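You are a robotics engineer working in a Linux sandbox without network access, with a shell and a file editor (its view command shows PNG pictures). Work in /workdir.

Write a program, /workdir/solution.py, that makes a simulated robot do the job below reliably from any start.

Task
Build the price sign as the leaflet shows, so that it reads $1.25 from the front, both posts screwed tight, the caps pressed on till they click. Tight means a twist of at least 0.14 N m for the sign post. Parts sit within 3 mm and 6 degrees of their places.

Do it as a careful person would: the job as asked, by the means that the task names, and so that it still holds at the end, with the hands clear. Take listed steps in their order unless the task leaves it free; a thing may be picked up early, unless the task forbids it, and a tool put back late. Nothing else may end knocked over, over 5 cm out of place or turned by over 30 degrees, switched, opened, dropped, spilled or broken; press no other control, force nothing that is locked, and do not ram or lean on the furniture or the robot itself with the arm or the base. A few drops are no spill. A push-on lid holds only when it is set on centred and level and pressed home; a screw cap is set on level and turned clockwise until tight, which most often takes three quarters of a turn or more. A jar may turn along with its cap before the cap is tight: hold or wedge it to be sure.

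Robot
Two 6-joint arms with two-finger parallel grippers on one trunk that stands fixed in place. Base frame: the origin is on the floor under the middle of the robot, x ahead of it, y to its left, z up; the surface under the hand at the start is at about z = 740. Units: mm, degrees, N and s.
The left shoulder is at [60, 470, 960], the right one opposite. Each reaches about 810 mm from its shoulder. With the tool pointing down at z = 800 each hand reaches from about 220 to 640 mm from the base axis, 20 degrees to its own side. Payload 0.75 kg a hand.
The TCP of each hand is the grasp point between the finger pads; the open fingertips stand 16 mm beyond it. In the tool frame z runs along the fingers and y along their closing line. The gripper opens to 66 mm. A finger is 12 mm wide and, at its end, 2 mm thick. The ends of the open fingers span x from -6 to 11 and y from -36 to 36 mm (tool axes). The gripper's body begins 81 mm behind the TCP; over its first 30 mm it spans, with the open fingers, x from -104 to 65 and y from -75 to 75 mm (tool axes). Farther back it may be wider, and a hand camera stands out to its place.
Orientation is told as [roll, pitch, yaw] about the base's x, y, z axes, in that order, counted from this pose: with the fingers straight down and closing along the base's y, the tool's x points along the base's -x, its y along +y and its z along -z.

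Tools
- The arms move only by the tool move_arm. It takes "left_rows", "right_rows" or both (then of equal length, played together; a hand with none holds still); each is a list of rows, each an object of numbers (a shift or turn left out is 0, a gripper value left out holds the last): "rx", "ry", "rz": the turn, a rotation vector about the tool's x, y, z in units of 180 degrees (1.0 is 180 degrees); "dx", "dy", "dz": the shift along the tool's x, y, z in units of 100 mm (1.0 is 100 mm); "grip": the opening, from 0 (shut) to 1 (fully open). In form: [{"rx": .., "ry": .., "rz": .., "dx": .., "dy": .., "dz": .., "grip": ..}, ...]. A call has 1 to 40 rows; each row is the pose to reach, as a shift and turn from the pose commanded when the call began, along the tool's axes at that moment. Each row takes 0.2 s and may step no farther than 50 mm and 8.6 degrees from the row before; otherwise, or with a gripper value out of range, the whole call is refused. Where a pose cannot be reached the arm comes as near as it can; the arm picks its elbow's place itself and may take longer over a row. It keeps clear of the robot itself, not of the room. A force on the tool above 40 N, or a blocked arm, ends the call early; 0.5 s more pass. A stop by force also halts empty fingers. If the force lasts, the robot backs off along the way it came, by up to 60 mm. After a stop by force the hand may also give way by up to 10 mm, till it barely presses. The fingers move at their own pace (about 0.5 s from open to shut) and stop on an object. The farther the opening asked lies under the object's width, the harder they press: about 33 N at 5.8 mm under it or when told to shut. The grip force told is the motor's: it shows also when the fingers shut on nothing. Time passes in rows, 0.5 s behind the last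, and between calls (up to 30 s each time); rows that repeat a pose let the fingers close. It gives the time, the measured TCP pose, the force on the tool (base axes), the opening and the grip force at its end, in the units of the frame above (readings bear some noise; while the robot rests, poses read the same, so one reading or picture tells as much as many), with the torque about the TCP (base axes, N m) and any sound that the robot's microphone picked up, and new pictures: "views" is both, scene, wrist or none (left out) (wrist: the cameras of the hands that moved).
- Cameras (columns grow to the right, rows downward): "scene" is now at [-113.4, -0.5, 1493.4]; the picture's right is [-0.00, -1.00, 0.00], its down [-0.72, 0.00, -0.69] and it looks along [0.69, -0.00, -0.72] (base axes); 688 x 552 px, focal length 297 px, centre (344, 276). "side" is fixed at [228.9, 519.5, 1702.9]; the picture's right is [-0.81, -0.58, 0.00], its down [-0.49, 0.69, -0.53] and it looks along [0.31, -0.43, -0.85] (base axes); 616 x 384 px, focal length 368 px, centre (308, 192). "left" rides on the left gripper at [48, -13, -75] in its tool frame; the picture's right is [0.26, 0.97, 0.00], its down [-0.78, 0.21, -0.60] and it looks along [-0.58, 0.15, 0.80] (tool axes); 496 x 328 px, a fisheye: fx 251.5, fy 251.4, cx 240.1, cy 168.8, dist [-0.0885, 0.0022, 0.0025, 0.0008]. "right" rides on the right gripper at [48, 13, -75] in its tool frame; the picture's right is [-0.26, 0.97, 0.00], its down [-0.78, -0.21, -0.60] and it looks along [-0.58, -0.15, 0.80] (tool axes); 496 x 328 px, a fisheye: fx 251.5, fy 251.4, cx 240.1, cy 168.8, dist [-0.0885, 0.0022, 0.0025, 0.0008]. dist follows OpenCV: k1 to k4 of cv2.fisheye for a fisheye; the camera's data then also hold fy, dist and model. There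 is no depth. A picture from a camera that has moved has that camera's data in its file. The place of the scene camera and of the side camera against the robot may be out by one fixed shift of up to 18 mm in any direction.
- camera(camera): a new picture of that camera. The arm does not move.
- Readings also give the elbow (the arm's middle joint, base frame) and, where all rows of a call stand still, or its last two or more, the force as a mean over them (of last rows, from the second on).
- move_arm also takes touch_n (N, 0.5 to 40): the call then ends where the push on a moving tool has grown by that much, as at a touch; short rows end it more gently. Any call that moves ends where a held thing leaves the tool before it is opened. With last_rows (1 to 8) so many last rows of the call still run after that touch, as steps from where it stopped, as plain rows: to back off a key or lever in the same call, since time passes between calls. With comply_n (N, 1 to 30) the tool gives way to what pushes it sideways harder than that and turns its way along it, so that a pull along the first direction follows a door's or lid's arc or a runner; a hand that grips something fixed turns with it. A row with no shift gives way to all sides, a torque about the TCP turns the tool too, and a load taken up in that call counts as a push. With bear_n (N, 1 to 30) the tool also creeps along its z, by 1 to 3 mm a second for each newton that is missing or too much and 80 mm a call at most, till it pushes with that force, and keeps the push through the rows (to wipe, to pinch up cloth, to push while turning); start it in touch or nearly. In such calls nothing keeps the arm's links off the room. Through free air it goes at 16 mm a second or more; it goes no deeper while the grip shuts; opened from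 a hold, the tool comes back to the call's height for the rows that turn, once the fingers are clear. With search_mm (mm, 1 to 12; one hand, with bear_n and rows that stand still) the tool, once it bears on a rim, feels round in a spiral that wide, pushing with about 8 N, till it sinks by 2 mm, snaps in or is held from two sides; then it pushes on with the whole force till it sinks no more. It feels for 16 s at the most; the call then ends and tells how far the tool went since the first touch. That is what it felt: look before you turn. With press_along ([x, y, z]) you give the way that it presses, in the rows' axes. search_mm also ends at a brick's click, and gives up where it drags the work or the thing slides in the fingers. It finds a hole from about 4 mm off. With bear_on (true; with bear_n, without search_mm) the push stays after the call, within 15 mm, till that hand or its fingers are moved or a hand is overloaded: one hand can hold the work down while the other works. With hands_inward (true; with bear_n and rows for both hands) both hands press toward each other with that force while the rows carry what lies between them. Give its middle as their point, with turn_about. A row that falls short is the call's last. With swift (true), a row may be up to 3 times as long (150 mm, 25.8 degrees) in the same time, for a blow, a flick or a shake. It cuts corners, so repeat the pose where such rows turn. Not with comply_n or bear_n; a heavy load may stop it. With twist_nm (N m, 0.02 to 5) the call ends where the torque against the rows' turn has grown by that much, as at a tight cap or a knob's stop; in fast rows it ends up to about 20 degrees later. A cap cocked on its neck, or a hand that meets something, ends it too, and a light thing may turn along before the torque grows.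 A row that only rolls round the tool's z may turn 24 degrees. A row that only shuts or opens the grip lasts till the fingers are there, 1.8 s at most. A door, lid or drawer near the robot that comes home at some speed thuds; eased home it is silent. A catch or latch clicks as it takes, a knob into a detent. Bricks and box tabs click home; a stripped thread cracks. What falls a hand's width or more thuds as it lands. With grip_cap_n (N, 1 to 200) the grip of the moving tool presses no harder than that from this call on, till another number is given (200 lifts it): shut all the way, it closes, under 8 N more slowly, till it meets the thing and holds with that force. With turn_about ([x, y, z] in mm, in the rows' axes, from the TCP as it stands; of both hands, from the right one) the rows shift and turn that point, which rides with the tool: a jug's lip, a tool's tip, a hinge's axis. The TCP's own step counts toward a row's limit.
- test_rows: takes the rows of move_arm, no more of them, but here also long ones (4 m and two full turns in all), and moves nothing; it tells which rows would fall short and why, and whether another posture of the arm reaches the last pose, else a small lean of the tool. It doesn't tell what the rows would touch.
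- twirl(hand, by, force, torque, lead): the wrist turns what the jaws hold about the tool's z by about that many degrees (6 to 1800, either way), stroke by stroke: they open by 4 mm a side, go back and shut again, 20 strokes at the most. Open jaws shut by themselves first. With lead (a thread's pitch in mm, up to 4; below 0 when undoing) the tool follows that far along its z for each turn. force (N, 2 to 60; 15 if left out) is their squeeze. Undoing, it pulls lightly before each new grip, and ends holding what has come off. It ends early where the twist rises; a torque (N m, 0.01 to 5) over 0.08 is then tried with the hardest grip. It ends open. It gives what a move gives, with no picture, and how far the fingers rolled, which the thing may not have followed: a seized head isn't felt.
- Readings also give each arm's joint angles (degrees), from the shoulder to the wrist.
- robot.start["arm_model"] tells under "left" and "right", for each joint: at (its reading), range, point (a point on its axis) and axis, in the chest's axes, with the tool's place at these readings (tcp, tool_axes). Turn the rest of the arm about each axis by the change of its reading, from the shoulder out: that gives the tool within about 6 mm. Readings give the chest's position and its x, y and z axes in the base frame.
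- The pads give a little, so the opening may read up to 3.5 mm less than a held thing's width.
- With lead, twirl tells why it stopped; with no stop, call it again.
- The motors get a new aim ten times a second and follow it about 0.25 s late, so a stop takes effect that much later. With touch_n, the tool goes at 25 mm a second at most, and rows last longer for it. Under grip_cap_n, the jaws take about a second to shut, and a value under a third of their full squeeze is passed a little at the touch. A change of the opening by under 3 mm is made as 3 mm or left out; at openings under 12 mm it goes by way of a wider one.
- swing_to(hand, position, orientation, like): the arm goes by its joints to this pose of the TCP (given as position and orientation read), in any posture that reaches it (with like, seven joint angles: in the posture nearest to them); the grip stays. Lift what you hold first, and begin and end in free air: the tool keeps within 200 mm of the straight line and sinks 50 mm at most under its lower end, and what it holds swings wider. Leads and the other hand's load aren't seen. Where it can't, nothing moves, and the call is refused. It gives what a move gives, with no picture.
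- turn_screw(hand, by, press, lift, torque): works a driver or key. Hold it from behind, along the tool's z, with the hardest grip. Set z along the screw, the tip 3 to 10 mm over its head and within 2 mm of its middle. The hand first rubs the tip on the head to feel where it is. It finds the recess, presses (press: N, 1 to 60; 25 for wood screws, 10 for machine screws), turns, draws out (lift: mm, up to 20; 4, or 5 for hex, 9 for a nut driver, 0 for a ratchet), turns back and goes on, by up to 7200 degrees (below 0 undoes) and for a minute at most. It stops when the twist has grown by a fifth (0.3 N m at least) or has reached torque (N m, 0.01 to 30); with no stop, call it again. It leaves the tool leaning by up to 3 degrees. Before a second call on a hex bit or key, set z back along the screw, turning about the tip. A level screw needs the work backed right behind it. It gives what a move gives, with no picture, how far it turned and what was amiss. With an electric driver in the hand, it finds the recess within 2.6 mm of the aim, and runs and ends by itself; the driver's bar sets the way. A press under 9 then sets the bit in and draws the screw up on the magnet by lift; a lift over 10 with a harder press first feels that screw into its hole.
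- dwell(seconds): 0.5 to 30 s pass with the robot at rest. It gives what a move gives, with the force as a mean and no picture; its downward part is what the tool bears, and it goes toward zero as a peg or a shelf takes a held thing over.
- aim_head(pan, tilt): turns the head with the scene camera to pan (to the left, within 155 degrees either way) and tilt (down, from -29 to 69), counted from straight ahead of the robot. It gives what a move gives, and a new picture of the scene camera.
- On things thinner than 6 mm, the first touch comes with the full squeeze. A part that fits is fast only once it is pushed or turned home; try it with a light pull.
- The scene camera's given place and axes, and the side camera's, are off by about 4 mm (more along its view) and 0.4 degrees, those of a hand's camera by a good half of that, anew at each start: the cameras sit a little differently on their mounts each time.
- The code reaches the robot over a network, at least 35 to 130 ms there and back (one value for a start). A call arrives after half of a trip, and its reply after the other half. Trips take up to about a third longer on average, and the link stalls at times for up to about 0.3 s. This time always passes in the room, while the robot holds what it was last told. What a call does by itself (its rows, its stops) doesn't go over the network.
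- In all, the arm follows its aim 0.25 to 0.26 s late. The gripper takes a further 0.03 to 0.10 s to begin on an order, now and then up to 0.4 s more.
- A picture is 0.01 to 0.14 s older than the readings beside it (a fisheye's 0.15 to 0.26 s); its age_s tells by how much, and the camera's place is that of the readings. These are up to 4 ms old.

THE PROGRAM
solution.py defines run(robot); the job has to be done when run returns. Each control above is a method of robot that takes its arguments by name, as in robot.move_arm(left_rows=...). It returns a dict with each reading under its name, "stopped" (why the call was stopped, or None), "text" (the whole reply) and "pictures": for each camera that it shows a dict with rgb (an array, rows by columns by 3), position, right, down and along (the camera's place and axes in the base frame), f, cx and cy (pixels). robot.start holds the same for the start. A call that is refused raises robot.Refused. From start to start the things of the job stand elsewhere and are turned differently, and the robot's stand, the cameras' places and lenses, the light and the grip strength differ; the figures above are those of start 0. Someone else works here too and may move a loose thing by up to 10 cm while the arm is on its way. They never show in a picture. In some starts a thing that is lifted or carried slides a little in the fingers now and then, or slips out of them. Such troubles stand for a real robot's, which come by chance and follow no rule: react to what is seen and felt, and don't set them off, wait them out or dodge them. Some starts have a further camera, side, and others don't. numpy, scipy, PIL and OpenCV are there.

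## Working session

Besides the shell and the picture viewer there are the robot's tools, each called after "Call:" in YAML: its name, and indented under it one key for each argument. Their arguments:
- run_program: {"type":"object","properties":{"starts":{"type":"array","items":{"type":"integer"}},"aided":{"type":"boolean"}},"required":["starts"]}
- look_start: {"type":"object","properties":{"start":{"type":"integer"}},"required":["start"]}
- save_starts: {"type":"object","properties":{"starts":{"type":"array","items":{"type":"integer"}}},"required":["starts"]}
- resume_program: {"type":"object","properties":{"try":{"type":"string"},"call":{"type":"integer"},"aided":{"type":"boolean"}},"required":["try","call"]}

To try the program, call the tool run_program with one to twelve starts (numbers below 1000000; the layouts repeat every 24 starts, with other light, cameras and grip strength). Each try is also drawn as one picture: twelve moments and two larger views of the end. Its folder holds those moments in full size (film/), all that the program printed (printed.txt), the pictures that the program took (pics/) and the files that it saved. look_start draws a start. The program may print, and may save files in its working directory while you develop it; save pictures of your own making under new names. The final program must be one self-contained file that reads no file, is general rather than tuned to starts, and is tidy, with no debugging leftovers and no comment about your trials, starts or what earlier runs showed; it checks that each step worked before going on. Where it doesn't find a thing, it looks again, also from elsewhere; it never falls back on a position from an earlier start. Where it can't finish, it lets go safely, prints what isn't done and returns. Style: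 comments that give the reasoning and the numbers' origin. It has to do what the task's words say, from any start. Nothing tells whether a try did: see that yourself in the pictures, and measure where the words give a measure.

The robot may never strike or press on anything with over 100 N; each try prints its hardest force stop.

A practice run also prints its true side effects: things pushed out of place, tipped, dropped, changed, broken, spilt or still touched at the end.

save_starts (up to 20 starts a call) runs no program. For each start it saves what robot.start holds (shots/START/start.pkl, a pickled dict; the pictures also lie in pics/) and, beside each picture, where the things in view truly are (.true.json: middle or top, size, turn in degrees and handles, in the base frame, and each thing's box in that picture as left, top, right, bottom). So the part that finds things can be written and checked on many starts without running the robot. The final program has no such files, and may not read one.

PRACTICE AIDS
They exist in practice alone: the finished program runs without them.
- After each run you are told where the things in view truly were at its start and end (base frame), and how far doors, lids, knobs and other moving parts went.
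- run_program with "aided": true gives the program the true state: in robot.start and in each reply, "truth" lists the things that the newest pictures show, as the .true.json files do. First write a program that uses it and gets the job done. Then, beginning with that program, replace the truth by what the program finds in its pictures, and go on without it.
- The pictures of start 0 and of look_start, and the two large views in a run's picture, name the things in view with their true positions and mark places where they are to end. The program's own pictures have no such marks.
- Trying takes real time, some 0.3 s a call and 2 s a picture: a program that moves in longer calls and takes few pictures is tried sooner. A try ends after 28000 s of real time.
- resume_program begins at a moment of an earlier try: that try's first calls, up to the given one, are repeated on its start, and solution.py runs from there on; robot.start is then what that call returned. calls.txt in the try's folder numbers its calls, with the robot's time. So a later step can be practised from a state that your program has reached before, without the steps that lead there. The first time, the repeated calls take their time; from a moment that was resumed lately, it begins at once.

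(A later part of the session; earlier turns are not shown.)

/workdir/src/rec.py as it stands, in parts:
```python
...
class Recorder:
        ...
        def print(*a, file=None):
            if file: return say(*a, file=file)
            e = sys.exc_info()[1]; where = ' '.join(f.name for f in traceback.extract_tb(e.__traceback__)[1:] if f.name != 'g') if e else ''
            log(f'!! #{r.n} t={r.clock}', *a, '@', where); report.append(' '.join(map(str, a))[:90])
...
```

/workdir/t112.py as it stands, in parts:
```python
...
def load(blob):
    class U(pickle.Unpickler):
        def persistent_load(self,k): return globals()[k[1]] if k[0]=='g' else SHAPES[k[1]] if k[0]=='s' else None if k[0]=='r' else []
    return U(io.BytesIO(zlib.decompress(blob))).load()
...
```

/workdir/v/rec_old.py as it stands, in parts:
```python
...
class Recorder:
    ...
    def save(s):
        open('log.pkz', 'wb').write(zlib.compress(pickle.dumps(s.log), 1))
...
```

```bash
cd /workdir; sed -n 935,968p runs/045_start307/calls.txt | tr '\n' ';'; python - <<'E'
from PIL import Image, ImageDraw
import glob,os,json
d='runs/045_start307/pics/'
fs=sorted(glob.glob(d+'*.png'),key=lambda f:int(os.path.basename(f).split('_')[0]))
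fs=[f for f in fs if 925<=int(os.path.basename(f).split('_')[0])<=966 and 'right' not in f][-12:]
M=Image.new('RGB',(1600,800))
for i,f in enumerate(fs):
    im=Image.open(f).convert('RGB').resize((400,265)); ImageDraw.Draw(im).text((5,5),os.path.basename(f),fill='yellow'); M.paste(im,(i%4*400,i//4*266))
    print(os.path.basename(f), json.load(open(f[:-4]+'.json')).get('position'))
M.save('slip307.png')
E
grep -n "def bring" -A32 src/l_fitting.py; grep -n "def fetch_for" -A22 src/*.py | cut -d- -f3- | head -40
```

```text
935 1380.0 s move_arm;936 1381.1 s dwell;937 1381.1 s camera;938 1384.3 s move_arm;939 1385.4 s dwell;940 1385.4 s camera;941 1387.8 s move_arm;942 1388.8 s dwell;943 1388.9 s camera;944 1392.1 s move_arm;945 1393.1 s dwell;946 1393.2 s camera;947 1394.8 s dwell;948 1394.8 s camera;949 1394.9 s camera;950 1397.3 s move_arm;951 1401.3 s move_arm;952 1401.4 s camera;953 1404.4 s move_arm;954 1405.5 s dwell;955 1405.5 s camera;956 1409.1 s move_arm;957 1412.7 s move_arm;958 1413.8 s dwell;959 1413.8 s camera;960 1416.3 s move_arm;961 1417.4 s dwell;962 1417.5 s camera;963 1419.8 s move_arm;964 1420.8 s dwell;965 1420.9 s camera;966 1424.0 s move_arm;967 1425.1 s dwell;968 1425.1 s camera;926_left.png [285.9, 172.7, 1004.8]
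930_left.png [286.4, 172.8, 1000.4]
939_left.png [268.2, 182.1, 1036.3]
943_left.png [186.9, 226.9, 1068.6]
946_left.png [604.6, 369.3, 925.7]
949_left.png [605.5, 368.5, 896.0]
954_left.png [608.3, 366.4, 897.1]
960_left.png [256.2, 56.1, 970.3]
963_scene.png [-115.3, -0.1, 1490.6]
966_left.png [229.0, 251.1, 1067.0]
73:    def bring(self, arm, seat, watched=(0, 0, 0), lean=pose()):
74-        """Carries the held part to just above its seat; watched is the point of it that the other hand looks at."""
75-        def goal(height):
76-            return self.tool_for(arm, seat.pose(seat.entry) @ lean @ pose(UP * height))
77-
78-        def room(height):
79-            q = arm.aim(goal(height))
80-            return -99.0 if reserve(q) < -5 else self.room(arm, q, obstacles, 16) - height / 50
81-
82-        # A long move may end 10 mm off, so it ends where the part has most room: for a tile, over its neighbour.
83-        obstacles = self.obstacles(arm, other_arm=False)
84-        height = max((14, 22, 40, 60, 78), key=room)
85-        self.travel(arm, goal(height), onward=height)
86-        self.watch(arm, [goal(10), goal(-min(seat.entry, 15) * (lean[2, 2] > 0.99))], carry(seat.pose(seat.entry), watched))
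87-        self.check_seat(arm, seat)
88-        if height > 22:  # it has to pass close by its neighbours
89-            self.steer(arm, goal(height - 4), 2.0, 1.5)
90-        self.slide(arm, goal(HOVER), 50)
91-        if length(gap(arm.pose, goal(HOVER))[:3]) > 12:
92-            raise Stuck("the %s ran into something" % arm.held.kind)
93-
94-    def check_seat(self, arm, seat, jolted=True):
95-        self.check_hold(arm, self.other(arm), jolted=jolted)
96-        if seat.parent.missing:
97-            raise Stuck("the %s is not where it was" % seat.parent.kind)
98-
99-    def enter(self, arm, seat, rim, depth, lean=pose(), deeper=0.0):
100-        """Lowers the held part past the rim that is so high above its place, to so many mm below that.
101-        The arm is so soft that a miss presses with a few newtons only. From above, a part that stands before the
102-        mouth looks much like one that is a little way in; with deeper, it has to prove it by going on that far."""
103-        part = arm.held
104-        for aside in DITHER:
105-            def mouth():
src/m_build.py:26:    def fetch_for(self, part, seat, errand):
        arm, grip, place = self.fetch(part, errand, footprint(self.base))
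        seat.spin_like(place)
        return arm, grip

    def roll(self, arm, to, **options):
        """Rolls the wrist alone to a joint angle."""
        by = ROLL_SIGN[arm.hand] * (to - arm.q[5])
        count = int(abs(by) / 22) + 1
        return self.play(arm, [arm.command @ pose(R=rot_z(by * (i + 1) / count)) for i in range(count)], **options)

    def wind_back(self, arm, seat, hold):
        """Spins a post's seat, so that a tool at hold on the post has a whole stroke ahead of it."""
        q = arm.aim(seat.pose(POST_LOOSE) @ hold)
        if q is None:
            raise Stuck("the stud is out of reach")
        seat.place = seat.place @ pose(R=rot_z(-ROLL_SIGN[arm.hand] * (ROLL_FROM - q[5])))

    def post_seat(self, x):
        return Seat(self.base, (x, STUD_Y, POST_SEAT), STUD_TOP - POST_SEAT)

    def mount_post(self, x):
        post, seat, arm, grip = self.pick("post", x), self.post_seat(x), self.left, GRIPS["post"][0]
```

View /workdir/slip307.png

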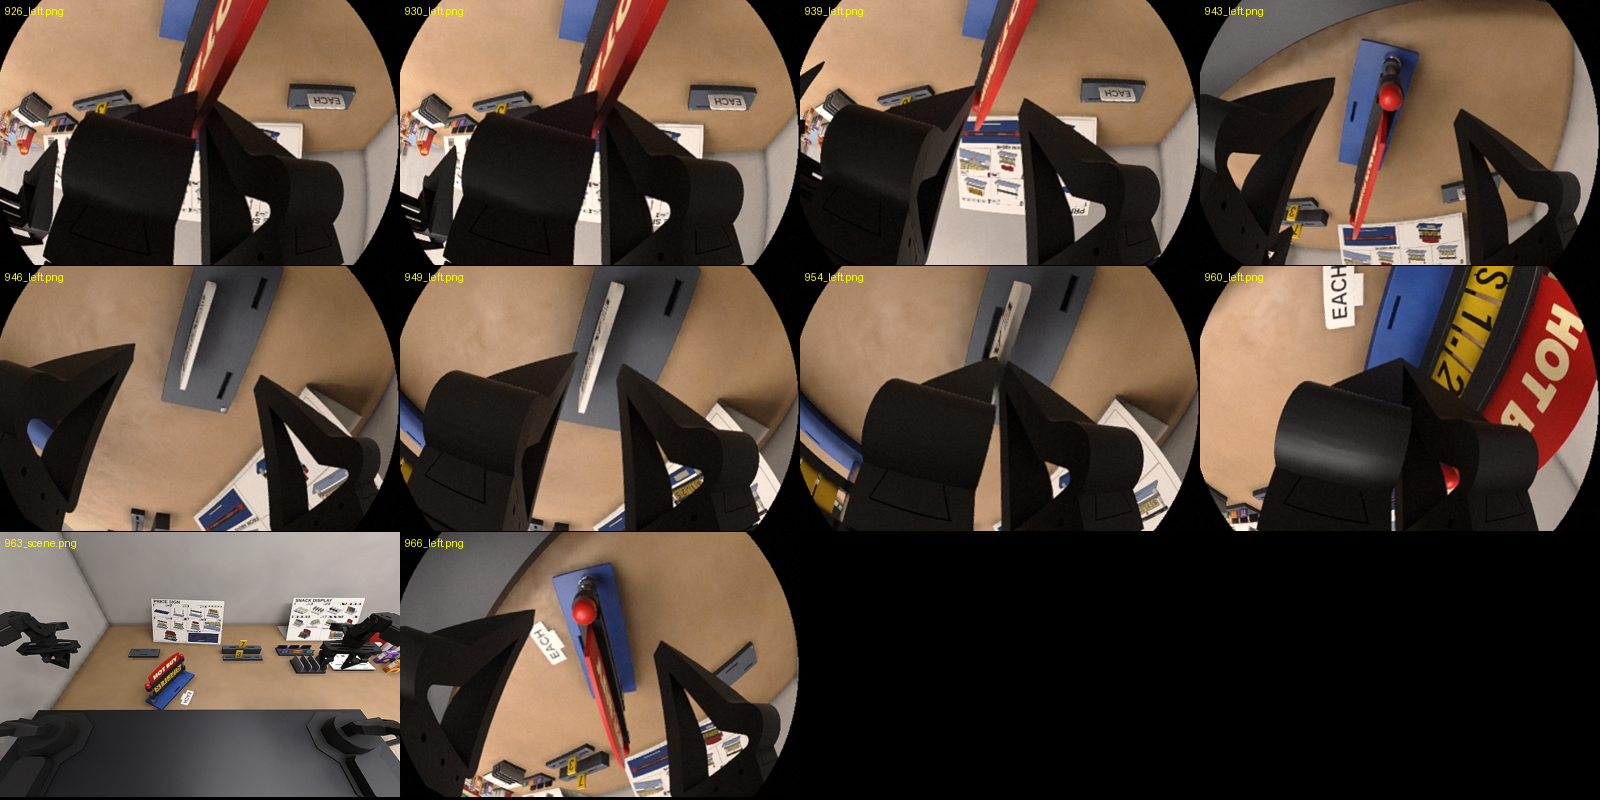

